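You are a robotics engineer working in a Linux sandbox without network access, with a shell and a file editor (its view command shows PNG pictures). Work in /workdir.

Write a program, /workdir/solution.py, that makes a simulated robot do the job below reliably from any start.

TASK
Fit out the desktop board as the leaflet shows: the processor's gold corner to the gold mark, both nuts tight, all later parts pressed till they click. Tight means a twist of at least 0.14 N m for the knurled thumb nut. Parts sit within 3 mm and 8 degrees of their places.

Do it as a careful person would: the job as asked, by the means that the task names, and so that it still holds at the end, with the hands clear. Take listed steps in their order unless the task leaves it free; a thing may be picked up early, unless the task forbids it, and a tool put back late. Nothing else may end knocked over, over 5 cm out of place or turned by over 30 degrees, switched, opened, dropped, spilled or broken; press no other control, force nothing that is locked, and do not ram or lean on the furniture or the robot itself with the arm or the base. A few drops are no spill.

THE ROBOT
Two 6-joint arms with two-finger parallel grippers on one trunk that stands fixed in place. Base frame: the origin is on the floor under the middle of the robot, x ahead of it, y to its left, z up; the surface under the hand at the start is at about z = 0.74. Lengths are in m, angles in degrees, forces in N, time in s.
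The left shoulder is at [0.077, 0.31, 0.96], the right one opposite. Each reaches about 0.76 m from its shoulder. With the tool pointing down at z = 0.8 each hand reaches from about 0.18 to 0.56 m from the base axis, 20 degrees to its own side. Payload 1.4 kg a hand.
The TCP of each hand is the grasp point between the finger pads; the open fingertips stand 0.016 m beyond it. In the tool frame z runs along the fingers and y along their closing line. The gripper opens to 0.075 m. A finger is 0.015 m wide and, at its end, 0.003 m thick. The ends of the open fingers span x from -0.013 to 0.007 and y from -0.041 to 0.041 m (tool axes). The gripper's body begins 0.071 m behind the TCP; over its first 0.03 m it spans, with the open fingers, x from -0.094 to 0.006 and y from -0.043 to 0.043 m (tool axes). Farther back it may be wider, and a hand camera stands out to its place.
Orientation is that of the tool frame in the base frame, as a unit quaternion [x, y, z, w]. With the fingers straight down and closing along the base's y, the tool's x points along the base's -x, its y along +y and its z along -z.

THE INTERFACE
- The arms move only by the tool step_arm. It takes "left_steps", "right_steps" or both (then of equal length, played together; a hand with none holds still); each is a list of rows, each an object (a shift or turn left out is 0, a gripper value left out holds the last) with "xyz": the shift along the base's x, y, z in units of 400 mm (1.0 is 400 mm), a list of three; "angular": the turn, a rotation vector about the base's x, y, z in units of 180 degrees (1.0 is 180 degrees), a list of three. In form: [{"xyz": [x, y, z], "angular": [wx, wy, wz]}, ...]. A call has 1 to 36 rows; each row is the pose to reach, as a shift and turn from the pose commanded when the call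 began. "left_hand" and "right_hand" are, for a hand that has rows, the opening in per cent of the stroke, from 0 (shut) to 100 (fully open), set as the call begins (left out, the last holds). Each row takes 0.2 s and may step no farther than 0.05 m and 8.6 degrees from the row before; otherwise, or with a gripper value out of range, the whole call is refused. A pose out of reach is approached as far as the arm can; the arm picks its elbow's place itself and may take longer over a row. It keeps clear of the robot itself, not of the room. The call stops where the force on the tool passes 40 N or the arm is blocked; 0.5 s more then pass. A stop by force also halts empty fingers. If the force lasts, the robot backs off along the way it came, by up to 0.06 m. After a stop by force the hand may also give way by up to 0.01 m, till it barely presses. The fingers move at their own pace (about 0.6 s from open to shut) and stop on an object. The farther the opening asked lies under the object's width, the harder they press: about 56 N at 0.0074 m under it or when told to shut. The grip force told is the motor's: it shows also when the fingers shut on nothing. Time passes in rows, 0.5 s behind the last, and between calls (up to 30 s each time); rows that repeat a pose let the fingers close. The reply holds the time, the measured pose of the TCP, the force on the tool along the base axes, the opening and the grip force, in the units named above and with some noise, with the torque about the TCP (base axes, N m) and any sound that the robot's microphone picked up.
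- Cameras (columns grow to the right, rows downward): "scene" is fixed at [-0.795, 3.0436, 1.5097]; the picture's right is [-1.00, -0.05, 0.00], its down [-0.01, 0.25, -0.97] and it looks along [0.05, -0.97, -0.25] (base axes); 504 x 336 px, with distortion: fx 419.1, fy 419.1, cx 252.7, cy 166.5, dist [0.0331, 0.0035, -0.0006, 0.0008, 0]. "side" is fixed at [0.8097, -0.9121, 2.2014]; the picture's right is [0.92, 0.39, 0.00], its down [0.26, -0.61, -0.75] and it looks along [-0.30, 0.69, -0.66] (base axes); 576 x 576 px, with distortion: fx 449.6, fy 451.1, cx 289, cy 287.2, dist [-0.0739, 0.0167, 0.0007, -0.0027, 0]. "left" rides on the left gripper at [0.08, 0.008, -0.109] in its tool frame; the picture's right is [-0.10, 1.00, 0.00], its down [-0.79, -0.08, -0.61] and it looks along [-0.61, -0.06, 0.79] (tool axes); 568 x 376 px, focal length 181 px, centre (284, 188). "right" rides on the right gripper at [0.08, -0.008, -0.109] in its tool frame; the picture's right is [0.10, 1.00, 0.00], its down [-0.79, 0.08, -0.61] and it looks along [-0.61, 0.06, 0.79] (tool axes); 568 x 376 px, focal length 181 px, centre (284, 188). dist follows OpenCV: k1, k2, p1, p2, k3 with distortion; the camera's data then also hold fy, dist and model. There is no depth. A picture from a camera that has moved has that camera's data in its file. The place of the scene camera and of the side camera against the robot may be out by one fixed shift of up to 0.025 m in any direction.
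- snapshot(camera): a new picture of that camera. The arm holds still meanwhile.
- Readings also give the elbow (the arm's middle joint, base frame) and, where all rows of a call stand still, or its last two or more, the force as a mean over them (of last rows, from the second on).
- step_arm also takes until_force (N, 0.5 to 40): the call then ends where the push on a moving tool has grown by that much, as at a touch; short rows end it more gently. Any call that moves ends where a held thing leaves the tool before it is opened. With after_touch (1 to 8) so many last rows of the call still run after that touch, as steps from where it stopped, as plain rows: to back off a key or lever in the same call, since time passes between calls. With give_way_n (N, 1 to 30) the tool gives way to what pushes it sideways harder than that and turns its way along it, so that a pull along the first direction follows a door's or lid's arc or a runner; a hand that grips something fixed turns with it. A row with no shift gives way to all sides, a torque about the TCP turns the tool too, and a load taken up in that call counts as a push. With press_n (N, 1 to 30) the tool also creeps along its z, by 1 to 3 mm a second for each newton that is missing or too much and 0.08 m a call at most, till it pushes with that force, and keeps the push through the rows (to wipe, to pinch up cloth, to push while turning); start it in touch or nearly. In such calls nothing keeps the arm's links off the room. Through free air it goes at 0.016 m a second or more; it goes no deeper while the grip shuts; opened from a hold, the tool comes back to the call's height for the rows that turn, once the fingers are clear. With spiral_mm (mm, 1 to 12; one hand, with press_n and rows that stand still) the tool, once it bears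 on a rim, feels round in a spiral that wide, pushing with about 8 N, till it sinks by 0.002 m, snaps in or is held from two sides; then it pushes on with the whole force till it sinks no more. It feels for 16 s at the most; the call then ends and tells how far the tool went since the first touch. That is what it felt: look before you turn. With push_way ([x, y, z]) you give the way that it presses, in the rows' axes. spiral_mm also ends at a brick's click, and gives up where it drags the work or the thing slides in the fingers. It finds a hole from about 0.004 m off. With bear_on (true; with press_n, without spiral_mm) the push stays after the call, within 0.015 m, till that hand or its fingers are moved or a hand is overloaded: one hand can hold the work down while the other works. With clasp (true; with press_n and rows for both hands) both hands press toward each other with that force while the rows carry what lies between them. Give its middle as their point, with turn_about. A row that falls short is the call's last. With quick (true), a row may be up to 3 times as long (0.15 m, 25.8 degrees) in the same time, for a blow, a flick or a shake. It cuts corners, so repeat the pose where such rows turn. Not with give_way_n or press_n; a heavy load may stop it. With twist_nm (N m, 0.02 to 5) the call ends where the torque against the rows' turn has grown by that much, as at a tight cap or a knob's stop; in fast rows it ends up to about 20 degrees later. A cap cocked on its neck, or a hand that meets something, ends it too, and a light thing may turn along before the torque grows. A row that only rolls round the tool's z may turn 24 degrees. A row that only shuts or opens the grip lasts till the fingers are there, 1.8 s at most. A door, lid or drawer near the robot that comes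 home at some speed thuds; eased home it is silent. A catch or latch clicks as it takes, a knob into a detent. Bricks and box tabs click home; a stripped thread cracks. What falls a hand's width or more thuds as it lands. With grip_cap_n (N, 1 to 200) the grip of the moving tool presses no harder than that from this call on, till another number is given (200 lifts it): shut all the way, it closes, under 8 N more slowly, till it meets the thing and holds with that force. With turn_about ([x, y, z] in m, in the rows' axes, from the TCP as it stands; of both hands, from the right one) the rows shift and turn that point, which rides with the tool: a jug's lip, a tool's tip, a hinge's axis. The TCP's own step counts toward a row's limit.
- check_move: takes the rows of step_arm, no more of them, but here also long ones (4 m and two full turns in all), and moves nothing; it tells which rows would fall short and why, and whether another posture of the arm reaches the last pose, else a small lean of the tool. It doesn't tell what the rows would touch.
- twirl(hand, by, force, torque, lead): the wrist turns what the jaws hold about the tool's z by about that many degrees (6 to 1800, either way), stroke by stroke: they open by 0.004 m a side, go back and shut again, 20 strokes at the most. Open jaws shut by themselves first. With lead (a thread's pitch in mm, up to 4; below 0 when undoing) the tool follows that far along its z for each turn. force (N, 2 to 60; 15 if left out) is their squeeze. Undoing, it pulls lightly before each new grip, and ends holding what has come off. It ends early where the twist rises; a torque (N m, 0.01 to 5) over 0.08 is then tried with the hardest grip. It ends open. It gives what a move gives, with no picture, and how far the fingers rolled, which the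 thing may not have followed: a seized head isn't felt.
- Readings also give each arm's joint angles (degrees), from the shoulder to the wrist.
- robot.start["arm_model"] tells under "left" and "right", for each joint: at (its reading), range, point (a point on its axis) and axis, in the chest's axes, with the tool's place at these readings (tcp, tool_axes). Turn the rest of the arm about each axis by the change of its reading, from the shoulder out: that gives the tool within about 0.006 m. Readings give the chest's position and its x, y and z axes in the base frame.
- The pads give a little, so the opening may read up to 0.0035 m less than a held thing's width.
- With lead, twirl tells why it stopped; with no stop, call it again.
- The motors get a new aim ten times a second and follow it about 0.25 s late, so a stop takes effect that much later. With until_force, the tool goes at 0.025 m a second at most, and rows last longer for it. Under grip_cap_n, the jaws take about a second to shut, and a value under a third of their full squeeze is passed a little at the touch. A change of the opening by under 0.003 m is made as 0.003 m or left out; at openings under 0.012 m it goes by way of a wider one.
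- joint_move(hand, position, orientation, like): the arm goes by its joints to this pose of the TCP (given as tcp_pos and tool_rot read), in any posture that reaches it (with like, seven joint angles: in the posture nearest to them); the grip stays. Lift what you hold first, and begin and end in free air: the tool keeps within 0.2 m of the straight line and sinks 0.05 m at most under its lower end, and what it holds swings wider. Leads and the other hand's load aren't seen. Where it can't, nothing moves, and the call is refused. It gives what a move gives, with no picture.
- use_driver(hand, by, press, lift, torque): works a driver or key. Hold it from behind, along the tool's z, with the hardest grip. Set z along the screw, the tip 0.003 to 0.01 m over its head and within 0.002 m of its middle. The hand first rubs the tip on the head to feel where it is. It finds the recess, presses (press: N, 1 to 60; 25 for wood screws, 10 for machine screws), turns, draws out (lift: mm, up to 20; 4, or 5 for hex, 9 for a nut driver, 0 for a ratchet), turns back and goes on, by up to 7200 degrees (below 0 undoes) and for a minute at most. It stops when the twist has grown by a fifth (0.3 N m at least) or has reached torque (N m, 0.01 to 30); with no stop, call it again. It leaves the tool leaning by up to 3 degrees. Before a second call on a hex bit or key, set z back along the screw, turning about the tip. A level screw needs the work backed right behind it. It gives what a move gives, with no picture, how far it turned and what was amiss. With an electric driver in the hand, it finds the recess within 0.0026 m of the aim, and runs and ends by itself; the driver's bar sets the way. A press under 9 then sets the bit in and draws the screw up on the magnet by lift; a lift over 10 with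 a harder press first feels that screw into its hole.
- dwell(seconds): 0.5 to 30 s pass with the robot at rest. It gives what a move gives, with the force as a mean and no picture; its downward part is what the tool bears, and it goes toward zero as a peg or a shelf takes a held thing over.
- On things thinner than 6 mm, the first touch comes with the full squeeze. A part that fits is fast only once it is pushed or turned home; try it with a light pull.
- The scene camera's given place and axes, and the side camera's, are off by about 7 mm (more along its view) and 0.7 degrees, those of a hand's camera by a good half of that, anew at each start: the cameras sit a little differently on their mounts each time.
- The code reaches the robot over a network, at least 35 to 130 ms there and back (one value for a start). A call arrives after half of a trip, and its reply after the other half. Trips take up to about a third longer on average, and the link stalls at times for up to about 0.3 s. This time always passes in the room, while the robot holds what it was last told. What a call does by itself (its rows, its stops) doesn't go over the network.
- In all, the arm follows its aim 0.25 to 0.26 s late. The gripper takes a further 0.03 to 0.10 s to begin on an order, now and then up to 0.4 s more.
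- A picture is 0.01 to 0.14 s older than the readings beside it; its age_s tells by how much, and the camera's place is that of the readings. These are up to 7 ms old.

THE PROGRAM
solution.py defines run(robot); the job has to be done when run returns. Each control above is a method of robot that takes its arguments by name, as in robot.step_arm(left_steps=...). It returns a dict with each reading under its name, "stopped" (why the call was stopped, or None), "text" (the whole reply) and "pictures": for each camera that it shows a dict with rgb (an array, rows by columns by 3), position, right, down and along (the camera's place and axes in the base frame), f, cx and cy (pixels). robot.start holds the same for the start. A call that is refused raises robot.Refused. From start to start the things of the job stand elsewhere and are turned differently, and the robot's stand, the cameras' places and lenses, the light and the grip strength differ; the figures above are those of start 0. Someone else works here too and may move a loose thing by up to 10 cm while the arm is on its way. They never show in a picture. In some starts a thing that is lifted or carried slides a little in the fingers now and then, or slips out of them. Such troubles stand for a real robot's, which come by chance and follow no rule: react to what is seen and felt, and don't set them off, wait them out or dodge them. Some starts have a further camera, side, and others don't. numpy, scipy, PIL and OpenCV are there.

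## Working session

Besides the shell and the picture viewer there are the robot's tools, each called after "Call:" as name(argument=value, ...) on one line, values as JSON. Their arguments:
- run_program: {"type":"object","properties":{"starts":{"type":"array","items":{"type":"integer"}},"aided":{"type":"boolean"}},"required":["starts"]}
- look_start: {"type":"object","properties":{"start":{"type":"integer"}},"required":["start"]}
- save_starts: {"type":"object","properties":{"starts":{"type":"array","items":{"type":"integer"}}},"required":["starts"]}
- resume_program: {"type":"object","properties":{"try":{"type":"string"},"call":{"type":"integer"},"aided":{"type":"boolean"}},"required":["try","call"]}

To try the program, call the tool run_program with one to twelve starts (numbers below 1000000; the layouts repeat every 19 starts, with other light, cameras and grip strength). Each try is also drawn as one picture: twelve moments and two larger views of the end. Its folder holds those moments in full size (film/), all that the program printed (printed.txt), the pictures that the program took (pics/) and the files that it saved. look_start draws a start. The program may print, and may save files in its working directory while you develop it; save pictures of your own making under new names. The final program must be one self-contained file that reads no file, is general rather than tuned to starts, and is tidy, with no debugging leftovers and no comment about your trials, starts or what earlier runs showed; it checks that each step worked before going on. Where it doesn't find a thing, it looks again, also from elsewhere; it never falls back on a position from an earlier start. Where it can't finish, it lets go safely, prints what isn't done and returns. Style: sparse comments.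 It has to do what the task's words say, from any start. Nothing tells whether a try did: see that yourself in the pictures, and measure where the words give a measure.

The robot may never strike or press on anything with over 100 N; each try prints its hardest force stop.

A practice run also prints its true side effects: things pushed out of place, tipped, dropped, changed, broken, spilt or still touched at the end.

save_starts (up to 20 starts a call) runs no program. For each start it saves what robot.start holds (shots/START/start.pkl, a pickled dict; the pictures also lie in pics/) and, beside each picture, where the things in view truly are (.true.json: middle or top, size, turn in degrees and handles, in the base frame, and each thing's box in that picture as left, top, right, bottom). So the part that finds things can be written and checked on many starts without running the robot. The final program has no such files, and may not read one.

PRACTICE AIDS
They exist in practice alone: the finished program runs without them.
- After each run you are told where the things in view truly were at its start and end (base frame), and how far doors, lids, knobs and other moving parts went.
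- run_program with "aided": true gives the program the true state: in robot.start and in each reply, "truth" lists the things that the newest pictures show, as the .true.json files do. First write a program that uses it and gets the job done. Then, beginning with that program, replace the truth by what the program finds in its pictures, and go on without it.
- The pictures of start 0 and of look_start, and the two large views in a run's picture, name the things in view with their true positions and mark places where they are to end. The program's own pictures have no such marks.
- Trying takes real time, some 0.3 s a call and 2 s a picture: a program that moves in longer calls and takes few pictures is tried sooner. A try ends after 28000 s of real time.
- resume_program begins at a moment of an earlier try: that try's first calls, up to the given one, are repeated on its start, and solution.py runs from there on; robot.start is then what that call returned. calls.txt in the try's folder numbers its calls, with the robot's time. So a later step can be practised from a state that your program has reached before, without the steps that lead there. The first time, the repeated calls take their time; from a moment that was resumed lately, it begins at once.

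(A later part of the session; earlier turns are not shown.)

```bash
cd /workdir && cat src/j_scene.py src/h_find.py
```

```text
# ---------------------------------------------------------------- what lies where

class Scene:
    def __init__(self, board, kinds, views):
        self.board, self.views = board, list(views)
        self.parts = [Part(kind) for kind in kinds for _ in kind.seats]
        self.pads, self.walls = [], []
        self.find_ground()

    def things(self, but=()):
        return [(p.model, p.T) for p in self.parts if p.T is not None and p.state != 'held' and p not in but]

    def around(self, but=()):
        return [(BOARD, self.board)] + self.pads + self.things(but)

    def terrain(self, but=()):
        return Terrain(self.around(but) + self.walls)

    def covered(self, view):
        return view.blocked | outline_mask(view.camera, bodies_of([(BOARD, self.board)] + view.hand + self.walls), 1)

    def backdrop(self, view):
        """The pixels that show the hand, the board or what is beyond the table."""
        if view.backdrop is None:
            sight = rays(view.camera, np.stack(np.indices((HEIGHT, WIDTH), np.float32)[::-1], -1))
            ground = view.camera[:3, 3] + sight * ((TABLE_Z - view.camera[2, 3]) / np.minimum(sight[..., 2:], -1e-6))
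            ground = (ground - self.board[:3, 3]) @ self.board[:3, :2]
            within = lambda low, high: ((ground > low) & (ground < high)).all(-1)
            pads = outline_mask(view.camera, bodies_of(self.pads))
            rim = np.ones((5, 5))
            zones = (within(self.mat[0] - 0.008, self.mat[1] + 0.008) & (cv2.erode(pads, rim) == 0), cv2.dilate(pads, rim) > 0,
                     ~within(self.mat[0] + 0.008, self.mat[1] - 0.008) & (cv2.erode(pads, rim) == 0))
            view.strange = strangeness(view, zones)
            view.backdrop = self.covered(view) | ~within(*self.table)
        return view.backdrop

    def hider(self, but=()):
        bodies, masks = bodies_of(self.things(but)), {}

        def hidden(view):
            if view not in masks:
                masks[view] = self.backdrop(view) | outline_mask(view.camera, bodies, 1)
            return masks[view]
        return hidden

    def find_ground(self):
        """Finds the mat, the two pads on it with the parts that come on them, and the leaflet behind."""
        chart = Chart(self.views, TABLE_Z + 0.003, self.covered)
        seen = [tones(v.crop((0, 0, WIDTH, HEIGHT))) for v in self.views]
        mat, pink = [chart.blend([np.float32(likeness(s, colour * 0.9, 0.35, 0.2) > -4) for s in seen]) for colour in GROUNDS[:2]]
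        wood = [np.clip(-s[..., 2] / 0.07 - 1, -1, 1) for s in seen]
        local = (chart.points - self.board[:3, 3]) @ self.board[:3, :2]
        on_mat = morph(mat > 0.6, cv2.MORPH_OPEN, 0.008) & (abs(local) < (0.3, 0.5)).all(-1)
        low, high = self.mat = np.percentile(local[on_mat], (0.3, 99.7), axis=0)
        inside = ((local > low - 0.012) & (local < high + 0.012)).all(-1)
        yaws = np.arctan2(self.board[1, 0], self.board[0, 0]) + np.arange(-16, 16.1, 1) * DEG
        bare = mat + np.maximum(chart.blend(wood), 0)
        for model, s in ((RACK, 1), (PAD, -1)):
            votes = np.where(inside & (local[..., 1] * s > 0), pink, 0) - bare
            T = best_place(chart, votes, yaws, [(*np.c_[model.low, model.high][:2], 1)])
            views = clearest(self.views, T[:3, 3], 0.1, self.covered, 3)
            covariance = spread(np.array([4, 4, 0.5]), np.array([0.05, 0.05, 1.5]))
            self.pads.append((model, Fit(model, T, covariance, views, lambda v: v.hand, rounds=(2, 1, 1)).T))
        for name, (pad, *homes) in HOMES.items():
            for part, home in zip([p for p in self.parts if p.kind.name == name], homes):
                part.T, part.state = self.pads[pad][1] @ pose(p=np.array(home) * MM), 'home'
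        bodies = bodies_of(self.things())
        votes = chart.blend(wood, [outline_mask(v.camera, bodies, 3) for v in self.views])
        votes *= (local[..., 0] > high[0] + 0.004) & (abs(local[..., 1]) < 0.36)
        edge = [((-0.025, 0.05), (-0.24, 0.24), 1), ((0, 0.05), (-0.21, 0.21), -1)]
        self.walls.append((LEAFLET, best_place(chart, votes, yaws, edge)))
        self.table = low - (0.03, 0.03), high + (0.16, 0.012)
        self.on_table = ((local > self.table[0]) & (local < self.table[1])).all(-1)
        self.floor = Terrain([(BOARD, self.board)] + self.pads)

    def level(self, places):
        return self.floor.height(places)

    def settle(self, kind, T):
        """Lets a part sink and tip till it rests on what lies under it."""
        for _ in range(2):
            points, middle = apply(T, kind.hull), apply(T, kind.model.middle)
            slopes = np.c_[np.ones(len(points)), (points - middle)[:, 1::-1] * (1, -1)]
            step = linprog((1, 0, 0), -slopes, points[:, 2] - self.level(points), bounds=[(None, None)] + [(-0.2, 0.2)] * 2).x
            T = pose(rotmat([*step[1:], 0]), middle + step[0] * Z) @ shifted(T, -middle)
        return T

    def search(self, kind, views, place, reach, hidden, most=1):
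        """The likeliest poses of a part within reach of a place, each with its score and the share of it that agrees."""
        views = clearest(views, place, kind.radius, hidden, 3)
        match = Match(kind.skin, views, place, 1.5 * kind.radius + reach, hidden)
        step = max(0.004, kind.radius / 5)
        offsets = np.arange(-int(reach / step), int(reach / step) + 1) * step
        at = place + np.array(list(itertools.product(offsets, offsets, [0])))
        at[:, 2] = np.minimum(self.level(at), TABLE_Z + 0.005)
        starts, odds, found = [], [], []
        for rest in kind.rests:
            turns = kind.turns if rest in ('up', 'down') else 1
            yaws = np.arange(0, 2 * np.pi / turns - 0.01, np.pi / 8) if turns else np.zeros(1)
            poses = kind.lying(rest, yaws[:, None], at)
            score = match.rate(poses.reshape(-1, 4, 4))[0].reshape(len(yaws), -1)
            best = np.argsort(-score.max(1))[:4 + 2 * most]
            starts.append(poses[best, score.argmax(1)[best]])
            odds += [1 if rest in kind.usual else 0.8] * len(best)
        poses, scores = match.climb(np.vstack(starts), step / 2, np.pi / 16)
        for k in np.argsort(-scores * odds):
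            if len(found) < most and all(kind.apart(poses[k], f[0])[1] > 25 * DEG for f in found):
                (score,), (area,) = match.rate(poses[[k]])
                (wider,), (wide_area,) = match.rate(poses[[k]], 1.35)
                score = (score - max(0, wider - score + 0.2 * (wide_area - area))) * odds[k]
                found.append((poses[k], score, score / (area + 0.05 * kind.radius ** 2)))
        return found

    def measure(self, part, T, covariance, views, rounds=(2, 1, 1)):
        around = self.around([part])
        return Fit(part.model, T, covariance, views, lambda view: view.hand + around, rounds)

    def blobs(self, views, hidden):
        """The places on the table that show something unknown, each with its size, and how well each place is seen."""
        chart = Chart(views, TABLE_Z + 0.01, hidden)
        strange = chart.blend([v.strange for v in views]) * self.on_table
        return peaks(blur(strange, 1) > 0.45, chart, 0.0022, 0.009), chart

    def unexplained(self, views):
        """The places on the mat that show something unknown, or that no view shows well."""
        found, chart = self.blobs(views, self.hider())
        local = (chart.points - self.board[:3, 3]) @ self.board[:3, :2]
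        free = self.terrain().height(chart.points) < TABLE_Z + 0.012
        unseen = (chart.seen < 0.08) & free & ((local > self.mat[0]) & (local < self.mat[1])).all(-1) & (abs(local) > 0.13).any(-1)
        gaps = peaks(unseen, chart, 0.007, 0.06)
        return [place for place, size in found if size > 0.004][:5] + [place for place, _ in gaps][:4]

    def review(self, views, but):
        """Checks the loose parts that these views show well, and looks for those that have been moved."""
        moved_parts = []
        for part in self.parts:
            if views and part is not but and part.state == 'loose' and part.T is not None:
                hidden, view = self.hider([part]), views[0]
                if sharpness(view, part.middle) > 0.4 and in_sight(view, apply(part.T, part.kind.hull), hidden(view)).all():
                    if self.search(part.kind, views, part.middle, 0.006, hidden)[0][2] < 0.1:
                        moved_parts.append(part)
        for part in moved_parts:
            note('gone', part.kind.name, part.middle)
            part.lose(part.middle)
        if views and any(part.T is None for part in self.parts):
            self.find([part for part in self.parts if part.T is None], views, 0.3)

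    def find(self, parts, views, least=0.15):
        """Looks for parts all over the table. What explains the most is taken first."""
        for part in parts:
            part.T, part.trust = None, 0
        hidden, found = self.hider(), []
        for place, size in self.blobs(views, hidden)[0]:
            for kind in {p.kind: 0 for p in parts}:
                sizes = np.sort(kind.model.high - kind.model.low)
                if size > 0.12 * sizes[1]:
                    found.append((kind, *self.search(kind, views, place, 0.005 + 0.25 * kind.radius, hidden)[0], None))
        while found:
            best = max(found, key=lambda f: f[2] * max(f[3], 0))
            found = [f for f in found if f is not best]
            kind, T, score, share, judged = best
            waiting = [p for p in parts if p.kind is kind and p.T is None]
            if share < least or not waiting:
                continue
            if judged is hidden:
                waiting[0].T, waiting[0].trust = T, share
                hidden = self.hider()
            else:
                place = apply(T, kind.model.middle)
                if all(norm(place - p.middle) > 0.4 * (kind.radius + p.kind.radius) or p.state == 'held'
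                       for p in self.parts if p.T is not None):
                    found.append((kind, *self.search(kind, views, place, 0.004, hidden)[0], hidden))


# ---------------------------------------------------------------- finding things

def tones(rgb):
    """Brightness and two colour differences, all logarithmic."""
    return np.log(np.asarray(rgb, np.float32) + 12) @ np.float32([[1 / 3, 1, 0], [1 / 3, -1, -1], [1 / 3, 0, 1]])


def likeness(seen, colour, light=0.3, gloss=0.25, noise=0.05):
    """The log-likelihood of tones for a surface of this colour."""
    tone = tones(colour)
    chroma = norm(tone[1:])
    sd = np.array([light, noise + gloss * chroma, noise + 0.05 * chroma])
    whiten = (rx(np.arctan2(tone[2], tone[1])) / sd).astype(np.float32)
    miss = (seen - tone) @ whiten
    return -0.5 * np.einsum('...i,...i', miss, miss)


def outline_mask(camera, bodies, margin=0):
    """The pixels that convex bodies cover, each given by its corners."""
    mask = np.zeros((HEIGHT, WIDTH), np.uint8)
    for corners in bodies:
        if ((corners - camera[:3, 3]) @ camera[:3, 2]).max() > 0.004:
            cv2.fillConvexPoly(mask, cv2.convexHull(np.round(project(camera, corners) * 4).astype(np.int32)), 1, shift=2)
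    return cv2.dilate(mask, np.ones((2 * margin + 1,) * 2))


def bodies_of(things):
    return [apply(T, corners) for model, T in things for corners in model.hulls]


def balance(view, cast, board):
    """Sets the view's gain so that the mat, the pads and the table have their usual colours."""
    v, u = np.mgrid[2:HEIGHT:5, 2:WIDTH:5].reshape(2, -1)
    sight = rays(view.camera, np.c_[u, v].astype(float))
    ground = view.camera[:3, 3] + sight * ((TABLE_Z - view.camera[2, 3]) / np.minimum(sight[:, 2], -1e-6))[:, None]
    ground = abs(apply(inv(board), ground)[:, :2])
    usable = (ground < (0.21, 0.4)).all(1) & (ground > 0.135).any(1) & (view.blocked[v, u] == 0)
    pixels, gain = view.pixels[v[usable], u[usable]].astype(np.float32), cast
    for gloss in (0.3, 0.2, 0.15) if len(pixels) else ():
        fits = np.array([likeness(tones(pixels / gain), colour, 0.4, gloss) for colour in GROUNDS])
        ratios = (pixels / GROUNDS[fits.argmax(0)])[fits.max(0) > -3]
        if len(ratios) > 150:
            light = ratios.mean(1, keepdims=True)
            gain = np.median(ratios / light, 0) * np.percentile(light, 60)
    view.gain = np.float32(gain)


def strangeness(view, zones):
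    """How unlike the ground each pixel is, from 0 to 1. zones: where the mat, a pad and the bare table may show."""
    image = blur(view.crop((0, 0, WIDTH, HEIGHT)), 0.5)
    seen, light = tones(image), image.mean(2)
    strange = np.ones((HEIGHT, WIDTH), np.float32)
    for zone, colour, tolerance in zip(zones, GROUNDS, (0.12, 0.1, 0.14)):
        near = np.float32(zone & (likeness(seen, colour, 0.3, 0.12, 0.04) > -3.5))[..., None]
        sums = blur(shrink(np.dstack([image * near, near]), 8), 2.5) + 0.01 * np.append(colour, np.float32(1))
        ground = cv2.resize(sums[..., :3] / sums[..., 3:], (WIDTH, HEIGHT))
        ratio = light / ground.mean(2)
        hue = norm(image - ground * ratio[..., None]) / (light + 15) / tolerance - 0.5
        unlike = np.maximum(hue, np.maximum((0.62 - ratio) / 0.24, (ratio - 1.3) / 0.4))
        np.minimum(strange, np.maximum(unlike, 0), out=strange, where=zone)
    return strange


class Votes:
    """For the pixels of a window, how well they go with a colour: 1 if so, -1 if they show the ground."""

    def __init__(self, view, frame, hidden):
        part = np.s_[frame[1]:frame[3], frame[0]:frame[2]]
        self.seen, self.strange = tones(blur(view.crop(frame), 0.6)), view.strange[part]
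        self.open = np.float32(hidden[part] == 0)

    def of(self, colour):
        light = np.interp(np.mean(colour), (50, 170), (0.55, 0.35))
        alike = np.clip(1.3 + likeness(self.seen, np.multiply(colour, 0.85), light, 0.3, 0.1) / 4, -0.6, 1)
        return (self.strange * (alike + 1) - 1) * self.open


class Skin:
    """Points spread over a model's outside, with the area, direction and colour of each."""

    def __init__(self, model):
        size = model.high - model.low
        pitch = np.sqrt((size * np.roll(size, 1)).sum() / 130)
        frame = (WIDTH // 2 - 16, HEIGHT // 2 - 16, WIDTH // 2 + 16, HEIGHT // 2 + 16)
        pixels = np.stack(np.meshgrid(np.arange(frame[0], frame[2]), np.arange(frame[1], frame[3])), -1).astype(float)
        points, normals, colours = [], [], []
        for R in [np.eye(3), rx(np.pi)] + [turn(axis, s * np.pi / 2) for axis in (0, 1) for s in (1, -1)]:
            camera = pose(R @ rz(0.4), model.middle - R[:, 2] * (pitch * FOCAL + size @ abs(R[:, 2]) / 2))
            _, face, near, _ = render([(model, np.eye(4))], camera, frame, 1)
            points.append(camera[:3, 3] + rays(camera, pixels[face > 0]) / near[face > 0][:, None])
            normals.append(np.tile(-R[:, 2] * pitch ** 2, (len(points[-1]), 1)))
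            colours.append(model.colours[face[face > 0] - 1])
        self.points, self.normals = np.vstack(points), np.vstack(normals)
        self.palette, self.shades = np.unique(np.vstack(colours), axis=0, return_inverse=True)
        self.shades = self.shades.ravel()
        self.main = self.palette[np.bincount(self.shades, np.exp(self.normals[:, 2] / pitch ** 2)).argmax()]


class Match:
    """Rates poses of one model near a place by the colours in a few views."""

    def __init__(self, skin, views, place, radius, hidden):
        self.skin, self.sheets = skin, []
        for view in views:
            frame = window(view.camera, place + radius * np.array(list(itertools.product((-1, 1), (-1, 1), (-0.4, 0.6)))), 2)
            if min(frame[2] - frame[0], frame[3] - frame[1]) > 4:
                votes = Votes(view, frame, hidden(view))
                sheets = [blur(votes.of(colour), 0.6) for colour in skin.palette] + [votes.open]
                self.sheets.append((view.camera, frame, np.pad(sheets, ((0, 0), (1, 1), (1, 1))), sharpness(view, place)))

    def rate(self, poses, scale=1.0):
        """The area that agrees less the area that doesn't, and the whole area in sight."""
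        middle = self.skin.points.mean(0)
        points = middle + scale * (self.skin.points - middle)
        score, area, weight = np.zeros(len(poses)), np.zeros(len(poses)), 1e-9
        for camera, frame, sheets, worth in self.sheets:
            M = (inv(camera) @ poses).astype(np.float32)
            local = M[:, :3, :3] @ np.float32(points.T) + M[:, :3, 3:]
            depth = np.maximum(local[:, 2], 0.004)
            u, v = [np.clip(local[:, k] / depth * FOCAL + np.float32(CENTRE[k] - frame[k] + 1.5), 0,
                            sheets.shape[2 - k] - 1).astype(np.int32) for k in (0, 1)]
            eye = apply(inv(M), np.zeros((1, 3)))[:, 0] - middle
            facing = np.maximum(np.float32(eye / norm(eye)[:, None]) @ np.float32(self.skin.normals.T), 0) * scale ** 2
            score += worth * (facing * sheets[self.skin.shades, v, u]).sum(1)
            area += worth * (facing * sheets[-1, v, u]).sum(1)
            weight += worth
        return score / weight, area / weight

    def climb(self, poses, step, angle):
        """Moves each pose over the table to where it rates best."""
        steps = np.vstack([np.zeros(4), np.eye(4), -np.eye(4)])
        for size in (1, 1, 1, 0.5, 0.5, 0.25):
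            tries = pose(rz(steps[:, 3] * angle * size) @ poses[:, None, :3, :3], 0 * X)
            centres = apply(poses, self.skin.points.mean(0, keepdims=True)) + steps[:, :3] * (1, 1, 0) * step * size
            tries[..., :3, 3] = centres - tries[..., :3, :3] @ self.skin.points.mean(0)
            score = self.rate(tries.reshape(-1, 4, 4))[0].reshape(len(poses), -1)
            poses = tries[np.arange(len(poses)), score.argmax(1)]
        return poses, score.max(1)


def sharpness(view, points):
    """Pixels to the square millimetre of ground."""
    sight = points - view.camera[:3, 3]
    depth = sight @ view.camera[:3, 2]
    return np.where(depth > 0.02, np.maximum(-sight[..., 2], 0) * (FOCAL * MM) ** 2 / np.maximum(depth, 0.02) ** 3, 0) * (
        depth / norm(sight)) ** 3


def clearest(views, place, radius, hidden, most):
    """The views that show a place best, and wholly."""
    probes = place + radius * np.array(list(itertools.product((-0.8, 0, 0.8), (-0.8, 0, 0.8), (0, 0.4))))
    worth = np.array([sharpness(v, place) * in_sight(v, probes, hidden(v)).mean() ** 4 for v in views])
    return [views[k] for k in np.argsort(-worth)[:most] if worth[k] > 0.1 * worth.max()]


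def in_sight(view, points, hidden):
    u, v = np.moveaxis(np.round(project(view.camera, points)).astype(int), -1, 0)
    inside = (u > 1) & (u < WIDTH - 2) & (v > 1) & (v < HEIGHT - 2) & ((points - view.camera[:3, 3]) @ view.camera[:3, 2] > 0.01)
    return inside & (hidden[np.where(inside, v, 0), np.where(inside, u, 0)] == 0)


class Chart:
    """Pictures laid flat on a level, for a top view of the table."""

    PITCH, SHAPE = 2 * Terrain.PITCH, (Terrain.SHAPE[0] // 2, Terrain.SHAPE[1] // 2)

    def __init__(self, views, level, hidden):
        cells = np.stack(np.indices(self.SHAPE), -1)
        self.points = np.dstack([Terrain.CORNER + cells * self.PITCH, np.full(self.SHAPE, level)]).astype(np.float32)
        self.views, self.pixels = views, [project(v.camera, self.points).astype(np.float32) for v in views]
        self.worth = [np.float32(sharpness(v, self.points) * in_sight(v, self.points, hidden(v))) for v in views]
        self.seen = np.max(self.worth, 0)

    def blend(self, images, masks=None):
        total, weight = 0, 1e-3
        for k, (image, pixels, worth) in enumerate(zip(images, self.pixels, self.worth)):
            worth = worth if masks is None else worth * (sample(masks[k], pixels) == 0)
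            total, weight = total + worth * sample(image, pixels), weight + worth
        return total / weight


def morph(mask, operation, size):
    return cv2.morphologyEx(mask.astype(np.uint8), operation, np.ones((int(size / Chart.PITCH) | 1,) * 2)) > 0


def peaks(mask, chart, least, apart):
    """The innermost points of the patches of a chart, each with its distance from the patch's edge."""
    depth, found = blur(cv2.distanceTransform(np.uint8(mask), cv2.DIST_L2, 3) * chart.PITCH, 0.8), []
    while len(found) < 30 and depth.max() > least:
        _, size, _, at = cv2.minMaxLoc(depth)
        found.append((chart.points[at[::-1]].astype(float), size))
        cv2.circle(depth, at, int((apart + 1.5 * size) / chart.PITCH), 0, -1)
    return found


def best_place(chart, votes, yaws, boxes):
    """The pose at which rectangles, each with its x and y bounds and a weight, cover the most votes."""
    half, found = int(norm(abs(np.array([b[:2] for b in boxes])).max(2)).max() / chart.PITCH) + 2, []
    for yaw in yaws:
        kernel = np.zeros((2 * half + 1,) * 2, np.float32)
        for (a, b), (c, d), weight in boxes:
            corners = np.array([(a, c), (b, c), (b, d), (a, d)]) @ rz(yaw)[1::-1, :2].T / chart.PITCH + half
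            cv2.fillConvexPoly(kernel, np.round(corners * 16).astype(np.int32), weight, shift=4)
        _, best, _, at = cv2.minMaxLoc(cv2.filter2D(np.float32(votes), -1, kernel, borderType=cv2.BORDER_CONSTANT))
        found.append((best / abs(kernel).sum(), pose(rz(yaw), np.r_[chart.points[at[::-1]][:2], TABLE_Z])))
    return max(found, key=lambda f: f[0])[1]
```

```bash
cd /workdir && cat src/e_calib.py tools/dev.py tools/shots.py tools/lg.py n.sh; ls runs | tail -8; ls runs/032*/ | head -50
```

```text
# ---------------------------------------------------------------- calibration of the arms

def carry(offset):
    """Maps a step about one point to the same motion about a point offset from it."""
    A = np.broadcast_to(np.eye(6), offset.shape[:-1] + (6, 6)).copy()
    A[..., :3, 3:] = np.cross(offset[..., None, :], np.eye(3))
    return A


class Calibration:
    """Joint errors, the arms' bases, the camera mounts and the board's pose, fitted to all sightings so far.

    A joint's error is an offset plus terms in its load, its backlash and its angle."""

    JOINT_MEAN = DEG * np.ravel([[0.03, 0.73, -0.51, -0.3, 0, -0.4], [0, 0.01, 0.18, 0.22, -0.08, -0.03],
                                 [-0.07, -0.06, -0.01, 0.03, -0.06, 0.03], [0.53, -0.04, 0.1, 0.27, -0.76, -0.12],
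                                 [-1.14, -0.72, 0.22, -0.29, 0.36, 0], [1.83, 1.33, 0.32, 0.12, 0.87, -0.07]])
    JOINT_SD = DEG * np.ravel([[0.15, 0.2, 0.15, 0.2, 0.2, 0.2], [0.01, 0.01, 0.015, 0.05, 0.1, 0.2], [0.025] * 6,
                               [0.1] * 6, [0.12] * 6, [0.15] * 6])
    # Each row is one cause of error, with its share in the six offsets (degrees) and in the base's place (mm).
    CAUSES = np.array([[0.06, -0.06, 0.24, 2.2, 0, 0, 9.9, -0.8, -0.7], [-0.43, -0.12, 0.06, 0, 1.5, 0, 0, -1.2, 0],
                       [0, 0, 0.04, 0, 0, 2.2, 0.25, -1, 0.3], [0, 0, 0.3, 0, 0, 0, 1.6, 0, 0.4]])
    BASE_MEAN, BASE_SD = np.array([[0.4, 0.8, 1], [0.7, 1, 0.9]]) * MM
    MOUNT_SD = np.r_[0.003, 0.003, 0.007, np.full(3, 0.3 * DEG)]
    BOARD_SD = np.r_[0.1, 0.1, 0.002, 0.05 * DEG, 0.05 * DEG, 8 * DEG]
    JITTER = DEG * np.array([0.08, 0.03, 0.04, 0.08, 0.08, 0.07])
    SIZE = len(JOINT_SD) + 9

    def __init__(self, mounts):
        self.nominal = dict(mounts, board=pose(p=(0.54, -0.05, BOARD_Z)))
        self.covariance = np.diag(np.r_[np.tile(np.r_[self.JOINT_SD, self.BASE_SD, self.MOUNT_SD], 2), self.BOARD_SD] ** 2)
        for side in SIDE:
            joints, base, _ = self.columns(side)
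            causes = np.zeros((len(self.CAUSES), len(self.covariance)))
            causes[:, joints][:, :6], causes[:, base] = self.CAUSES[:, :6] * DEG, self.CAUSES[:, 6:] * MM
            self.covariance += causes.T @ causes
        self.precision = np.linalg.inv(self.covariance)
        self.x = self.prior = np.r_[np.tile(np.r_[self.JOINT_MEAN, self.BASE_MEAN, np.zeros(6)], 2), np.zeros(6)]
        self.sightings = {side: [] for side in SIDE}
        self.fingers = {side: [] for side in SIDE}

    def columns(self, side):
        end = self.SIZE * (1 + (side == 'right'))
        return slice(end - self.SIZE, end - 9), slice(end - 9, end - 6), slice(end - 6, end)

    @staticmethod
    def terms(side, q, lag):
        swing = q - (0, 0.7, 0, 0.3, 0, 0)
        waves = np.sin(swing), 1 - np.cos(swing), np.sin(2 * swing) - 2 * np.sin(swing)
        return np.hstack([np.diag(t) for t in (np.ones(6), weight_torque(side, q), lag, *waves)])

    @property
    def board(self):
        return moved(self.nominal['board'], self.x[-6:])

    def base(self, side):
        return self.x[self.columns(side)[1]]

    def mount(self, side):
        return self.nominal[side] @ moved(np.eye(4), self.x[self.columns(side)[2]])

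    def error(self, side, q, lag=np.zeros(6)):
        return self.terms(side, q, lag) @ self.x[self.columns(side)[0]]

    def tool(self, side, q, lag=np.zeros(6)):
        """Where the tool truly is at these readings."""
        return shifted(fk(side, q + self.error(side, q, lag)), self.base(side))

    def reach(self, side, T):
        """Roughly the readings at which the tool has these poses, and the room to their limits."""
        error = self.error(side, DEG * np.array([0, 45, -20, 40, 0, 0]))
        q, room = ik(side, shifted(T, -self.base(side)), error)
        return q - error, room

    def readings(self, side, T, lag=np.zeros(6)):
        true = q = ik(side, shifted(T, -self.base(side)))[0]
        for _ in range(3):
            q = true - self.error(side, q, lag)
        return q

    def camera_model(self, side, q, terms):
        """Cameras, and how the board's apparent pose depends on the unknowns and on the joints."""
        joints, base, mount = self.columns(side)
        tools, origins, axes = chain(side, q + terms @ self.x[joints])
        cameras, centre = shifted(tools, self.x[base]) @ self.mount(side), self.board[:3, 3]
        by_joint = np.concatenate([np.cross(axes, centre - self.x[base] - origins), axes], 2).transpose(0, 2, 1)
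        axes = np.zeros((len(q), 6, 6))
        axes[:, :3, :3] = axes[:, 3:, 3:] = cameras[:, :3, :3]
        J = np.zeros((len(q), 6, len(self.x)))
        J[..., joints], J[..., mount] = by_joint @ terms, carry(centre - cameras[:, :3, 3]) @ axes
        J[:, :3, base], J[..., -6:] = np.eye(3), -np.eye(6)
        return cameras, J, (by_joint * self.JITTER ** 2) @ by_joint.transpose(0, 2, 1)

    def predict(self, view):
        """Places the view's camera, and tells how uncertain the board's pose is in it."""
        terms = self.terms(view.side, view.q, view.lag)
        cameras, J, jitter = self.camera_model(view.side, view.q[None], terms[None])
        view.camera, view.tool = cameras[0], cameras[0] @ inv(self.mount(view.side))
        return J[0] @ self.covariance @ J[0].T + jitter[0] + spread(0.2, 0.02)

    def add_board(self, view, fit):
        noise = np.linalg.inv(fit.information + np.linalg.inv(spread(30, 20))) + spread(0.15, 0.03)
        self.sightings[view.side].append((view.q, self.terms(view.side, view.q, view.lag), inv(view.camera) @ fit.T, noise))

    def add_fingers(self, side, seen, information):
        self.fingers[side].append((seen, information))

    def solve(self, rounds=2):
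        for _ in range(rounds):
            H, g = self.precision.copy(), self.precision @ (self.x - self.prior)
            for side in SIDE:
                if self.sightings[side]:
                    q, terms, seen, noise = [np.array(a) for a in zip(*self.sightings[side])]
                    cameras, J, jitter = self.camera_model(side, q, terms)
                    boards, board = cameras @ seen, self.board
                    r = np.c_[boards[:, :3, 3] - board[:3, 3], rotvec(boards[:, :3, :3] @ board[:3, :3].T)]
                    W = np.linalg.inv(noise + jitter)
                    if len(r) > 5:
                        W /= 1 + np.einsum('ni,nij,nj->n', r, W, r)[:, None, None] / 20
                    H += np.einsum('nia,nib->ab', J, W @ J)
                    g += np.einsum('nia,nij,nj->a', J, W, r)
                mount, columns = self.mount(side), self.columns(side)[2]
                J = carry(-mount[:3, 3]) @ np.kron(np.eye(2), mount[:3, :3])
                for seen, W in self.fingers[side]:
                    H[columns, columns] += J.T @ W @ J
                    g[columns] += J.T @ W @ difference(mount @ seen, np.eye(4))
            self.covariance = np.linalg.inv(H)
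            self.x = self.x - self.covariance @ g


def ground_map(view, z, corner, size, pitch):
    """The picture as seen from above on the level z, with x along the rows and y down the columns."""
    x, y = np.meshgrid(*[c + np.arange(n) * pitch for c, n in zip(corner, size)])
    points = np.stack([x, y, np.full_like(x, z)], -1)
    pixels = project(view.camera, points)
    seen = ((points - view.camera[:3, 3]) @ view.camera[:3, 2] > 0.01) & (pixels > 0).all(-1)
    seen &= (pixels < (WIDTH - 1, HEIGHT - 1)).all(-1) & (sample(view.blocked, pixels) == 0)
    return sample(view.crop((0, 0, WIDTH, HEIGHT)), pixels), seen


def search_board(view):
    """Rough poses of the board in a picture, the likeliest first."""
    pitch, corner, half = 0.003, np.array([0.25, -0.42]), 50
    image, seen = ground_map(view, BOARD_Z, corner, (210, 250), pitch)
    image[~seen] = np.median(image[seen], 0)
    found = []
    for yaw, size in itertools.product(np.arange(-15, 16, 5) * DEG, (0.9, 1.0, 1.1)):
        above = pose(np.diag([1., -1, -1]), (0, 0, pitch * FOCAL / size))
        frame = (WIDTH // 2 - half, HEIGHT // 2 - half, WIDTH // 2 + half, HEIGHT // 2 + half)
        colours, face, _, _ = render([(BOARD, pose(rz(yaw)))], above, frame)
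        colours[0] = MAT
        score = cv2.matchTemplate(blur(image, 1.2), blur(shrink(colours[face], 2)[::-1], 1.2), cv2.TM_CCOEFF_NORMED)
        _, best, _, at = cv2.minMaxLoc(score)
        centre, eye = np.r_[corner + (np.add(at, half) - 0.5) * pitch, BOARD_Z], view.camera[:3, 3]
        found.append((best, pose(rz(yaw), eye + (centre - eye) / size)))
    return [T for _, T in sorted(found, key=lambda f: -f[0])]

exec(open('/workdir/tools/base.py').read());exec(open('/workdir/src/z_dev.py').read())
def note(*a,view=None,show=()):
    if a[0]!='run': print(' '.join(fmt(x) for x in a))
class NoRobot:
    start=None;Refused=Exception
def job_of(run,name='state'): return resume(NoRobot(),glob.glob('runs/%s*'%run)[0]+'/%s.pkl'%name)
def put(hand,T,opening=None):
    hand.q=hand.aim=hand.cal.readings(hand.side,T)
    if opening is not None: hand.opening=opening
def synth(job,camera,extra=()):
    th=job.scene.around()+list(extra)
    for h in job.hands.values():
        th+=[(fingers(h.opening),h.tool),(palm(h.opening),h.tool)]+([(h.part.model,h.load)] if h.part else [])
    th=[(m,T) for m,T in th if apply(inv(camera)@T,m.corners)[:,2].min()>0.003 or m is BOARD]
    c,f,n,o=render(th,camera,(0,0,568,376),1);c[0]=MAT
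    return np.clip(c[f],0,255).astype(np.uint8)[::-1,::-1].copy()
# usage: shots.py RUN cols zoom call[r|f]...   draws noted views with their fitted models
import sys
exec(open('/workdir/tools/base.py').read());exec(open('/workdir/src/z_dev.py').read())
run=glob.glob('runs/%s*'%sys.argv[1])[0];SH,LG=undump(run+'/log.pkl');K={k.name:k for s in leaflet() for k in s}
cols,k=int(sys.argv[2]),float(sys.argv[3]);ims=[];lab=[]
for a in sys.argv[4:]:
    raw=a.endswith('r');full=a.endswith('f');n=int(a.rstrip('rf'))
    for c,name,v,show in SH:
        if c==n:
            th=[(K[m[0]].model if m else BOARD,T) for m,T in show]
            if full or not th: fr=(0,0,568,376);z=1
            else:
                px=project(v['camera'],apply(th[0][1],th[0][0].middle));h=int(210/k);u,w=int(np.clip(px[0],h,568-h)),int(np.clip(px[1],h,376-h));fr=(u-h,w-h,u+h,w+h);z=int(k)
            ims.append(outline(v['pixels'] if v['pixels'].ndim==3 else cv2.imdecode(v['pixels'],1),[] if raw else th[:1],v['camera'],fr,z));lab.append('%d %s'%(c,name))
sheet(ims,cols,'v/a.png',1,lab)
# usage: lg.py RUN from to : raw log lines
import sys
exec(open('/workdir/tools/base.py').read());exec(open('/workdir/src/z_dev.py').read())
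run=glob.glob('runs/%s*'%sys.argv[1])[0];SH,LG=undump(run+'/log.pkl')
for n,name,kw,r in LG:
    if int(sys.argv[2])<=n<=int(sys.argv[3]) and name!='snapshot':
        s=sys.argv[4] if len(sys.argv)>4 else 'right'
        print(n,name[:5],{k:v for k,v in kw.items() if k in('press_n','left_hand','right_hand','twist_nm')},np.array(r[s+'_tcp_pos'])*1e3,np.array(r[s+'_ft_force']),r[s+'_grip_width'],extra(r)[:150])
#!/bin/sh
# n.sh RUN from to : notes between calls
awk -v a=${2:-0} -v b=${3:-99999} '$1+0>=a && $1+0<=b || !($1+0)' /workdir/runs/$1*/notes.txt | cut -d' ' -f1,3- | sed 's/  */ /g; s/\[ /[/g' | cut -c1-170
026_start4
026_start5
027_start8
028_start8
029_start8
030_start8
031_start8
032_start4
after_buzzer.pkl
after_clock_cell.pkl
after_cooler.pkl
after_drive_heat_sink.pkl
after_long_heat_sink.pkl
after_long_heat_sink1.pkl
after_memory_stick.pkl
after_memory_stick1.pkl
after_network_card.pkl
after_processor.pkl
after_security_module.pkl
after_socket_frame.pkl
after_square_heat_sink.pkl
after_start_button.pkl
after_stick_drive.pkl
after_survey.pkl
after_video_card.pkl
after_wireless_module.pkl
calls.txt
film
film.png
log.pkl
notes.txt
pics
printed.txt
runs.pkl
solution.py
state.pkl
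```

```bash
cd /workdir && ./n.sh 032 0 420 | grep -v ' board \| sight ' | cut -c1-150 | head -230
```

```text
35 stock cooler(516,-297)0.90 thumb (360,-85)0.67 thumb (428,-183)0.54 fan(605,-365)0.73 square(495,353)0.87 long h(291,263)0.86 long h(635,-232)0.82 
35 saved after_survey cpu 21
35 ===== processor 0
37 examine processor ((0.94 410 1)) at[327 -266 755] z[0. 0. 1.] y[0.01 1. -0. ]
37 pick processor right 1.11 at[327 -270 770] z[-0. 0.25 -0.97] y[-1. 0.01 0. ] 40.0mm 56.0mm 11.2mm False
40 again 0.88 214 [2.3 -1. -0.6 0.2 -0.1 0.2]
41 arrive [0.3 2. 0.5]mm
42 shut 38.8mm [40.]mm 50
44 in hand ((0.90 216)) [-1.7 -0.2 1.6 0. 1.3 -0. ]
44 next [0.54] 0 0.54 False
45 watch at[482 100 819] z[0.46 -0.33 -0.82] y[0.07 0.94 -0.33]
49 in hand ((0.64 306) (0.63 304)) [-3.7 0. 4.1 0.1 -0.6 -0.1]
49 in hand ((0.64 306) (0.63 304)) [-3.7 0. 4.1 0.1 -0.6 -0.1]
50 line up [0.4 0.6]mm 2.9mm
52 in hand ((0.55 207) (0.55 217)) [-4.4 0.5 5.4 -0.2 0.3 -0.5]
52 in hand ((0.55 207) (0.55 217)) [-4.4 0.5 5.4 -0.2 0.3 -0.5]
52 line up [0.9 0. ]mm 2.6mm
53 line up [-0.1 -0.3]mm 3.1mm
55 in hand ((0.60 225) (0.58 228)) [-3.9 0.3 4.7 0.2 0.3 -0.4]
55 in hand ((0.60 225) (0.58 228)) [-3.9 0.3 4.7 0.2 0.3 -0.4]
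55 line up [-0.3 -1.3]mm 3.7mm
56 line up [-1.2 0.5]mm 4.6mm
57 line up [-1.7 -0.7]mm 4.5mm
58 line up [-0.5 -1.8]mm 3.0mm
59 line up [1.2 -0.5]mm 2.1mm
61 in hand ((0.59 260) (0.66 258)) [-3. -0.2 3.4 0.1 0.5 -0.7]
61 in hand ((0.59 260) (0.66 258)) [-3. -0.2 3.4 0.1 0.5 -0.7]
61 line up [1.5 -1.7]mm 2.9mm
62 line up [-2. 0.5]mm 5.0mm
63 line up [0.5 -0.3]mm 3.8mm
65 in hand ((0.66 250)) [-3. 0.6 4. -0.3 -1. -0.8]
65 in hand ((0.66 250)) [-3. 0.6 4. -0.3 -1. -0.8]
65 line up [-0.1 0.1]mm 3.1mm
70 in hand ((0.72 276)) [-2.2 -0.3 2.6 -0.1 0.3 -0.4]
70 in hand ((0.72 276)) [-2.2 -0.3 2.6 -0.1 0.3 -0.4]
70 peck [0. 0. 0.]mm 0.8mm [0. -0.6 1.3 -0.4 -0.1 0.1] [1.9 0.3 9.2]
75 sits 0.79 [-0.8 -2.1 -0.6 -4.5 -0.1 -0.1]
75 sits 0.79 [-0.8 -2.1 -0.6 -4.5 -0.1 -0.1]
79 examine processor ((0.87 318 1)) at[465 -43 759] z[0.03 0.07 1. ] y[0.01 1. -0.07]
79 pick processor left 1.19 at[466 -38 774] z[-0.04 -0.33 -0.94] y[1. -0.02 -0.03] 40.0mm 56.0mm 13.7mm False
82 again 0.88 192 [-1.6 2.7 0.5 -0.4 -0.5 0.4]
83 arrive [0.3 -0.9 -0.7]mm
84 shut 39.3mm [40.]mm 50
86 in hand ((0.90 202)) [-2.1 0.2 0.2 -0.7 1.1 0.1]
86 next [0.57] 0 0.57 False
87 watch at[451 -147 917] z[0.45 0.7 -0.55] y[-0.47 -0.34 -0.82]
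91 in hand ((0.80 222)) [-3.1 0.1 2.1 0.1 -3.6 -0.3]
91 in hand ((0.80 222)) [-3.1 0.1 2.1 0.1 -3.6 -0.3]
92 line up [2.3 -5.2]mm -3.5mm
93 line up [-0.4 2.8]mm 6.7mm
94 line up [-2. 2.1]mm 5.6mm
95 line up [-0.2 0.7]mm 2.4mm
97 in hand ((0.63 195) (0.77 234)) [-4.3 -0.3 2.8 -0. -5.6 -0.3]
97 in hand ((0.63 195) (0.77 234)) [-4.3 -0.3 2.8 -0. -5.6 -0.3]
97 line up [-0.8 0.5]mm 2.5mm
102 in hand ((0.84 197)) [0. 0.1 0.6 0.2 -1.9 -0.3]
102 in hand ((0.84 197)) [0. 0.1 0.6 0.2 -1.9 -0.3]
102 peck [0. 0. 0.]mm 1.3mm [-1.2 0.7 1. -2.2 0.3 -0.3] [-3.9 3.8 10.1]
107 sits 0.89 [-0.4 2.2 -0.9 -0.2 2.8 2.5]
107 sits 0.89 [-0.4 2.2 -0.9 -0.2 2.8 2.5]
111 examine processor ((0.83 363 1)) at[464 -35 760] z[0. -0.12 0.99] y[-0.03 0.99 0.12]
111 pick processor right 1.14 at[464 -41 775] z[-0.01 0.37 -0.93] y[-1. -0.03 -0. ] 40.0mm 56.0mm 14.0mm False
114 again 0.92 198 [0.5 -1.1 -0.9 -1. -0.2 0.3]
115 arrive [2.9 3.7 2.2]mm
117 again 0.83 172 [-0.4 1.4 -0.5 -1.2 0.2 -0.2]
118 arrive [-0.2 1.1 -0.6]mm
119 shut 38.8mm [40.]mm 50
121 in hand ((0.91 201)) [-1.7 -0.5 1. -0. 2.3 0.2]
121 next [0.48] 0 0.48 False
122 watch at[481 100 820] z[0.46 -0.33 -0.82] y[0.07 0.94 -0.33]
126 in hand ((0.68 324)) [-2.7 0.2 2.4 0.1 0.3 -0.7]
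126 in hand ((0.68 324)) [-2.7 0.2 2.4 0.1 0.3 -0.7]
127 line up [-0.8 -0.4]mm 3.2mm
129 in hand ((0.83 327)) [-2.6 -0. 3. -0.1 -0.4 -0. ]
129 in hand ((0.83 327)) [-2.6 -0. 3. -0.1 -0.4 -0. ]
129 line up [-0.1 -0.5]mm 3.1mm
134 in hand ((0.84 234)) [-2.4 -0.1 3.2 -0.5 -1.4 -0.2]
134 in hand ((0.84 234)) [-2.4 -0.1 3.2 -0.5 -1.4 -0.2]
134 peck [0. 0. 0.]mm -0.6mm [-0.2 1.2 -1.6 1.5 0.5 0.4] [-1.7 -1.4 9.9]
139 sits 0.92 [-0.1 0.4 -1.1 0.1 0.5 0. ]
139 sits 0.92 [-0.1 0.4 -1.1 0.1 0.5 0. ]
139 saved after_processor cpu 42
139 ===== socket frame 0
143 examine socket frame ((0.65 281 1)) at[332 -395 753] z[0.01 0. 1. ] y[0.02 1. -0. ]
143 pick socket frame right 0.81 at[329 -395 769] z[0.16 -0. -0.99] y[0.02 1. -0. ] 58.0mm 74.0mm 11.4mm False
146 again 0.77 334 [1. -0.7 0.2 -0.2 -0.9 0.1]
147 arrive [0. -0.6 -0.9]mm
148 shut 57.0mm [58.]mm 50
150 in hand ((0.90 392)) [-0.7 -0. -0.4 -0. -0.1 0. ]
150 next [39.7]mm 2.0mm 3.04 False
151 watch at[558 104 819] z[0.16 -0.53 -0.84] y[0.53 0.76 -0.37]
155 in hand ((0.67 498)) [-1.3 0.4 1.1 0.2 -0.1 -0.1]
155 in hand ((0.67 498)) [-1.3 0.4 1.1 0.2 -0.1 -0.1]
156 line up [-1.1 -2.4]mm 3.7mm
157 line up [-0.8 -0.7]mm 3.8mm
159 in hand ((0.60 441) (0.60 444)) [-1.6 0.7 1.4 0.6 -0.5 0. ]
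159 in hand ((0.60 441) (0.60 444)) [-1.6 0.7 1.4 0.6 -0.5 0. ]
159 line up [0.2 -0.9]mm 4.1mm
160 line up [0. 0.5]mm 3.6mm
162 in hand ((0.60 440) (0.60 438)) [-1.5 0.5 1.1 0.7 -0.6 0.2]
162 in hand ((0.60 440) (0.60 438)) [-1.5 0.5 1.1 0.7 -0.6 0.2]
162 line up [-0.3 0.1]mm 3.8mm
167 in hand ((0.56 360) (0.56 360)) [-1.5 0. 1.5 0.4 -0.6 -0.1]
167 in hand ((0.56 360) (0.56 360)) [-1.5 0. 1.5 0.4 -0.6 -0.1]
167 peck [0. 0. 0.]mm 0.2mm [1.1 -0.3 -1. 0.1 -0. 0. ] [-3.7 -2. 10.3]
172 sits 0.63 [0.9 -0. -2. -0.6 -0.6 0.1]
172 sits 0.63 [0.9 -0. -2. -0.6 -0.6 0.1]
172 saved after_socket_frame cpu 50
172 ===== cooler 0
176 examine cooler ((0.78 337 0.92)) at[515 -294 740] z[-0.03 0. 1. ] y[-0.02 1. -0. ]
176 pick cooler right 0.21 at[515 -296 759] z[0.03 0.08 -1. ] y[-1. -0.02 -0.03] 59.4mm 72.2mm 34.7mm False
179 again 0.80 349 [0.9 -1. 0.1 0.1 1.4 -0.5]
180 arrive [1. -0.6 -0.8]mm
181 shut 60.2mm [59.4]mm 50
183 in hand ((0.81 350)) [1.1 -0. 1.3 0.1 0.1 0.8]
183 next [2.5]mm 0 2.5mm False
184 watch at[495 154 860] z[0.15 -0.37 -0.92] y[0.17 0.92 -0.34]
188 in hand ((0.64 558) (0.65 562)) [-1.3 1.1 4.5 -1.1 -0.7 0. ]
188 in hand ((0.64 558) (0.65 562)) [-1.3 1.1 4.5 -1.1 -0.7 0. ]
189 line up [-2. -1.2]mm -0.5mm
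190 line up [-0.9 0.3]mm 1.9mm
192 in hand ((0.57 471) (0.58 467)) [2.1 1. 3.4 -0.9 2.9 -0.2]
192 in hand ((0.57 471) (0.58 467)) [2.1 1. 3.4 -0.9 2.9 -0.2]
192 line up [-1.2 -6.3]mm 3.6mm
193 line up [-0.1 0.5]mm 3.5mm
195 in hand ((0.63 520) (0.62 516)) [-1.1 1.7 4.7 -1. -0.6 0. ]
195 in hand ((0.63 520) (0.62 516)) [-1.1 1.7 4.7 -1. -0.6 0. ]
195 line up [-0.1 3.9]mm 2.4mm
196 line up [-0. -0.8]mm 3.6mm
198 in hand ((0.49 415) (0.50 407)) [1.8 0.2 0.6 -0.9 0.6 0.4]
198 in hand ((0.49 415) (0.50 407)) [1.8 0.2 0.6 -0.9 0.6 0.4]
198 line up [-0.2 -4.8]mm 7.1mm
199 line up [0.3 0.6]mm 1.7mm
201 in hand ((0.63 494) (0.47 378)) [0.2 1.4 4.4 -1. 1.1 -0. ]
201 in hand ((0.63 494) (0.47 378)) [0.2 1.4 4.4 -1. 1.1 -0. ]
201 line up [0.4 3.4]mm -1.6mm
202 line up [-0.2 0.2]mm 3.2mm
204 in hand ((0.58 440) (0.54 397)) [-0.4 1.6 4.9 -0.9 0.6 -0. ]
204 in hand ((0.58 440) (0.54 397)) [-0.4 1.6 4.9 -0.9 0.6 -0. ]
204 line up [-0.3 0.9]mm 3.0mm
209 in hand ((0.55 402) (0.57 412)) [0.6 0.9 3.7 -0.7 1.8 -0. ]
209 in hand ((0.55 402) (0.57 412)) [0.6 0.9 3.7 -0.7 1.8 -0. ]
209 peck [0. 0. 0.]mm -2.9mm [-1.5 0.7 -3.2 -1. 0.4 0.3] [2.3 1.1 9. ]
214 sits 0.60 [-1.8 2.2 -3.9 0.7 1.4 -0.5]
214 sits 0.60 [-1.8 2.2 -3.9 0.7 1.4 -0.5]
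217 examine cooler ((0.59 256 1)) at[465 -40 766] z[-0.04 -0.05 1. ] y[0.01 1. 0.05]
217 pick cooler right 0.21 at[464 -43 784] z[0.04 0.14 -0.99] y[-1. 0.01 -0.04] 59.4mm 75.0mm 36.6mm False
220 again 0.77 334 [-3.5 0.3 -0.9 -3.3 1.3 0.4]
221 arrive [-0.6 0.5 -1. ]mm
222 shut 60.2mm [59.4]mm 50
224 in hand ((0.79 343)) [-1.4 0.1 1.2 -0.8 -0.1 0.5]
224 next [2.1]mm 0 2.1mm False
225 watch at[498 151 862] z[0.15 -0.37 -0.92] y[0.17 0.92 -0.34]
229 in hand ((0.71 595)) [-3.1 1.3 3.5 -1.4 -0.6 -0.2]
229 in hand ((0.71 595)) [-3.1 1.3 3.5 -1.4 -0.6 -0.2]
230 line up [-0.7 0.5]mm -1.2mm
231 line up [-1.7 -0.6]mm 2.2mm
232 line up [-0.7 0.6]mm 3.1mm
234 in hand ((0.69 533)) [-2.1 1.6 3.8 -2. 0.7 -0.6]
234 in hand ((0.69 533)) [-2.1 1.6 3.8 -2. 0.7 -0.6]
234 line up [-0.8 -1.7]mm 6.7mm
235 line up [-0.6 -1.6]mm 3.5mm
236 line up [-1.1 -0.8]mm 4.2mm
238 in hand ((0.70 568)) [-3.1 1.6 4.5 -1.4 -0.2 -0.4]
238 in hand ((0.70 568)) [-3.1 1.6 4.5 -1.4 -0.2 -0.4]
238 line up [-1. 0.7]mm 3.4mm
239 line up [-0.2 0. ]mm 3.3mm
241 in hand ((0.60 475) (0.60 469)) [-1.7 0.8 3.6 -1.3 1.2 -0. ]
241 in hand ((0.60 475) (0.60 469)) [-1.7 0.8 3.6 -1.3 1.2 -0. ]
241 line up [0.5 -2.2]mm 4.4mm
242 line up [-0.2 -0.6]mm 3.1mm
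244 in hand ((0.63 495) (0.40 327)) [-3. 1.4 5.2 -1.3 0.4 -0.2]
244 in hand ((0.63 495) (0.40 327)) [-3. 1.4 5.2 -1.3 0.4 -0.2]
244 line up [-0.5 1.7]mm 1.5mm
245 line up [0.4 0.9]mm 3.5mm
247 in hand ((0.63 500) (0.44 358)) [-3. 1.5 4.8 -1.4 0.2 -0.2]
247 in hand ((0.63 500) (0.44 358)) [-3. 1.5 4.8 -1.4 0.2 -0.2]
247 line up [0. 0.7]mm 3.7mm
252 in hand ((0.59 397) (0.59 398)) [-2.3 0.8 3.6 -1.1 1. 0. ]
252 in hand ((0.59 397) (0.59 398)) [-2.3 0.8 3.6 -1.1 1. 0. ]
252 peck [0. 0. 0.]mm -2.0mm [-0.8 0.3 -2.3 -0.8 0.1 -0.1] [4.3 3.5 9.7]
257 sits 0.62 [-1.3 1.6 -3.3 0.6 0.6 0. ]
257 sits 0.62 [-1.3 1.6 -3.3 0.6 0.6 0. ]
260 examine cooler ((0.57 246 1)) at[465 -41 767] z[-0.07 -0.05 1. ] y[0.01 1. 0.05]
260 pick cooler right 0.21 at[463 -44 785] z[0.07 0.14 -0.99] y[-1. 0.02 -0.07] 59.4mm 75.0mm 37.7mm False
263 again 0.78 337 [-1.9 0.7 -1.6 -3.5 1.2 -0.4]
264 arrive [-1. 0.6 0.1]mm
265 shut 60.2mm [59.4]mm 49
267 in hand ((0.76 332)) [-1.1 0.1 1.1 -1.4 -0. 0.1]
267 next [2.4]mm 0 2.4mm False
268 watch at[495 152 855] z[0.15 -0.37 -0.92] y[0.18 0.92 -0.34]
272 in hand ((0.61 511) (0.63 482)) [-2.7 1.8 4.7 -2.4 0.1 -0.9]
272 in hand ((0.61 511) (0.63 482)) [-2.7 1.8 4.7 -2.4 0.1 -0.9]
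273 line up [-1.4 -0.7]mm -0.2mm
274 line up [-1.5 -0. ]mm 1.1mm
275 line up [-0.8 0.2]mm 2.7mm
277 in hand ((0.53 385) (0.55 426)) [-2. 0.7 4.4 -0.9 1.1 -0.1]
277 in hand ((0.53 385) (0.55 426)) [-2. 0.7 4.4 -0.9 1.1 -0.1]
277 line up [-0.2 -2.6]mm 3.7mm
278 line up [-0.6 0.1]mm 2.8mm
280 in hand ((0.55 431) (0.59 454)) [-1.5 0.7 4.3 -1.4 1.6 -0.3]
280 in hand ((0.55 431) (0.59 454)) [-1.5 0.7 4.3 -1.4 1.6 -0.3]
280 line up [-0.7 -0.7]mm 3.0mm
285 in hand ((0.59 473) (0.59 477)) [-5. 0.9 6.3 -1.5 -4.5 -1.1]
285 in hand ((0.59 473) (0.59 477)) [-5. 0.9 6.3 -1.5 -4.5 -1.1]
285 peck [0. 0. 0.]mm 8.7mm [-1.9 0.4 6.5 5.4 0.8 1.1] [5. 3.4 13.1]
290 sits 0.55 [1.8 2.5 6.9 7.7 -14.3 -0. ]
290 sits 0.55 [1.8 2.5 6.9 7.7 -14.3 -0. ]
294 examine cooler ((0.58 253 1)) at[462 -38 774] z[-0.06 -0.17 0.98] y[-0.02 0.98 0.17]
294 pick cooler right 0.22 at[461 -43 792] z[0.06 0.26 -0.96] y[-1. -0.01 -0.06] 59.4mm 75.0mm 41.5mm False
297 again 0.51 221 [-2. -0.6 -0.4 -1.2 -1.2 1.2]
298 arrive [0.1 0.7 -0.7]mm
299 shut 60.4mm [59.4]mm 49
301 in hand ((0.61 265) (0.65 283)) [-1.1 -0.3 2.3 1.7 1.6 0.8]
301 next [4.1]mm 0 4.1mm False
302 watch at[496 151 855] z[0.15 -0.37 -0.92] y[0.18 0.92 -0.34]
306 in hand ((0.69 557)) [-3.1 -0.5 5.2 3.8 1.1 1.2]
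306 in hand ((0.69 557)) [-3.1 -0.5 5.2 3.8 1.1 1.2]
307 line up [0.3 -0.6]mm -1.3mm
308 line up [-1.4 -0.1]mm -1.6mm
309 line up [-0.6 0.3]mm 3.0mm
311 in hand ((0.60 451) (0.34 244)) [-2.6 1. 5.2 1.6 1.6 0.6]
311 in hand ((0.60 451) (0.34 244)) [-2.6 1. 5.2 1.6 1.6 0.6]
311 line up [-2. -0.1]mm 2.7mm
312 line up [-0.7 0. ]mm 4.1mm
314 in hand ((0.61 447) (0.37 258)) [-3.2 1. 5.3 2.1 0.8 0.4]
314 in hand ((0.61 447) (0.37 258)) [-3.2 1. 5.3 2.1 0.8 0.4]
314 line up [-0.7 0.9]mm 4.8mm
315 line up [-2. -0.4]mm 5.2mm
316 line up [-0.7 -0.4]mm 4.8mm
```

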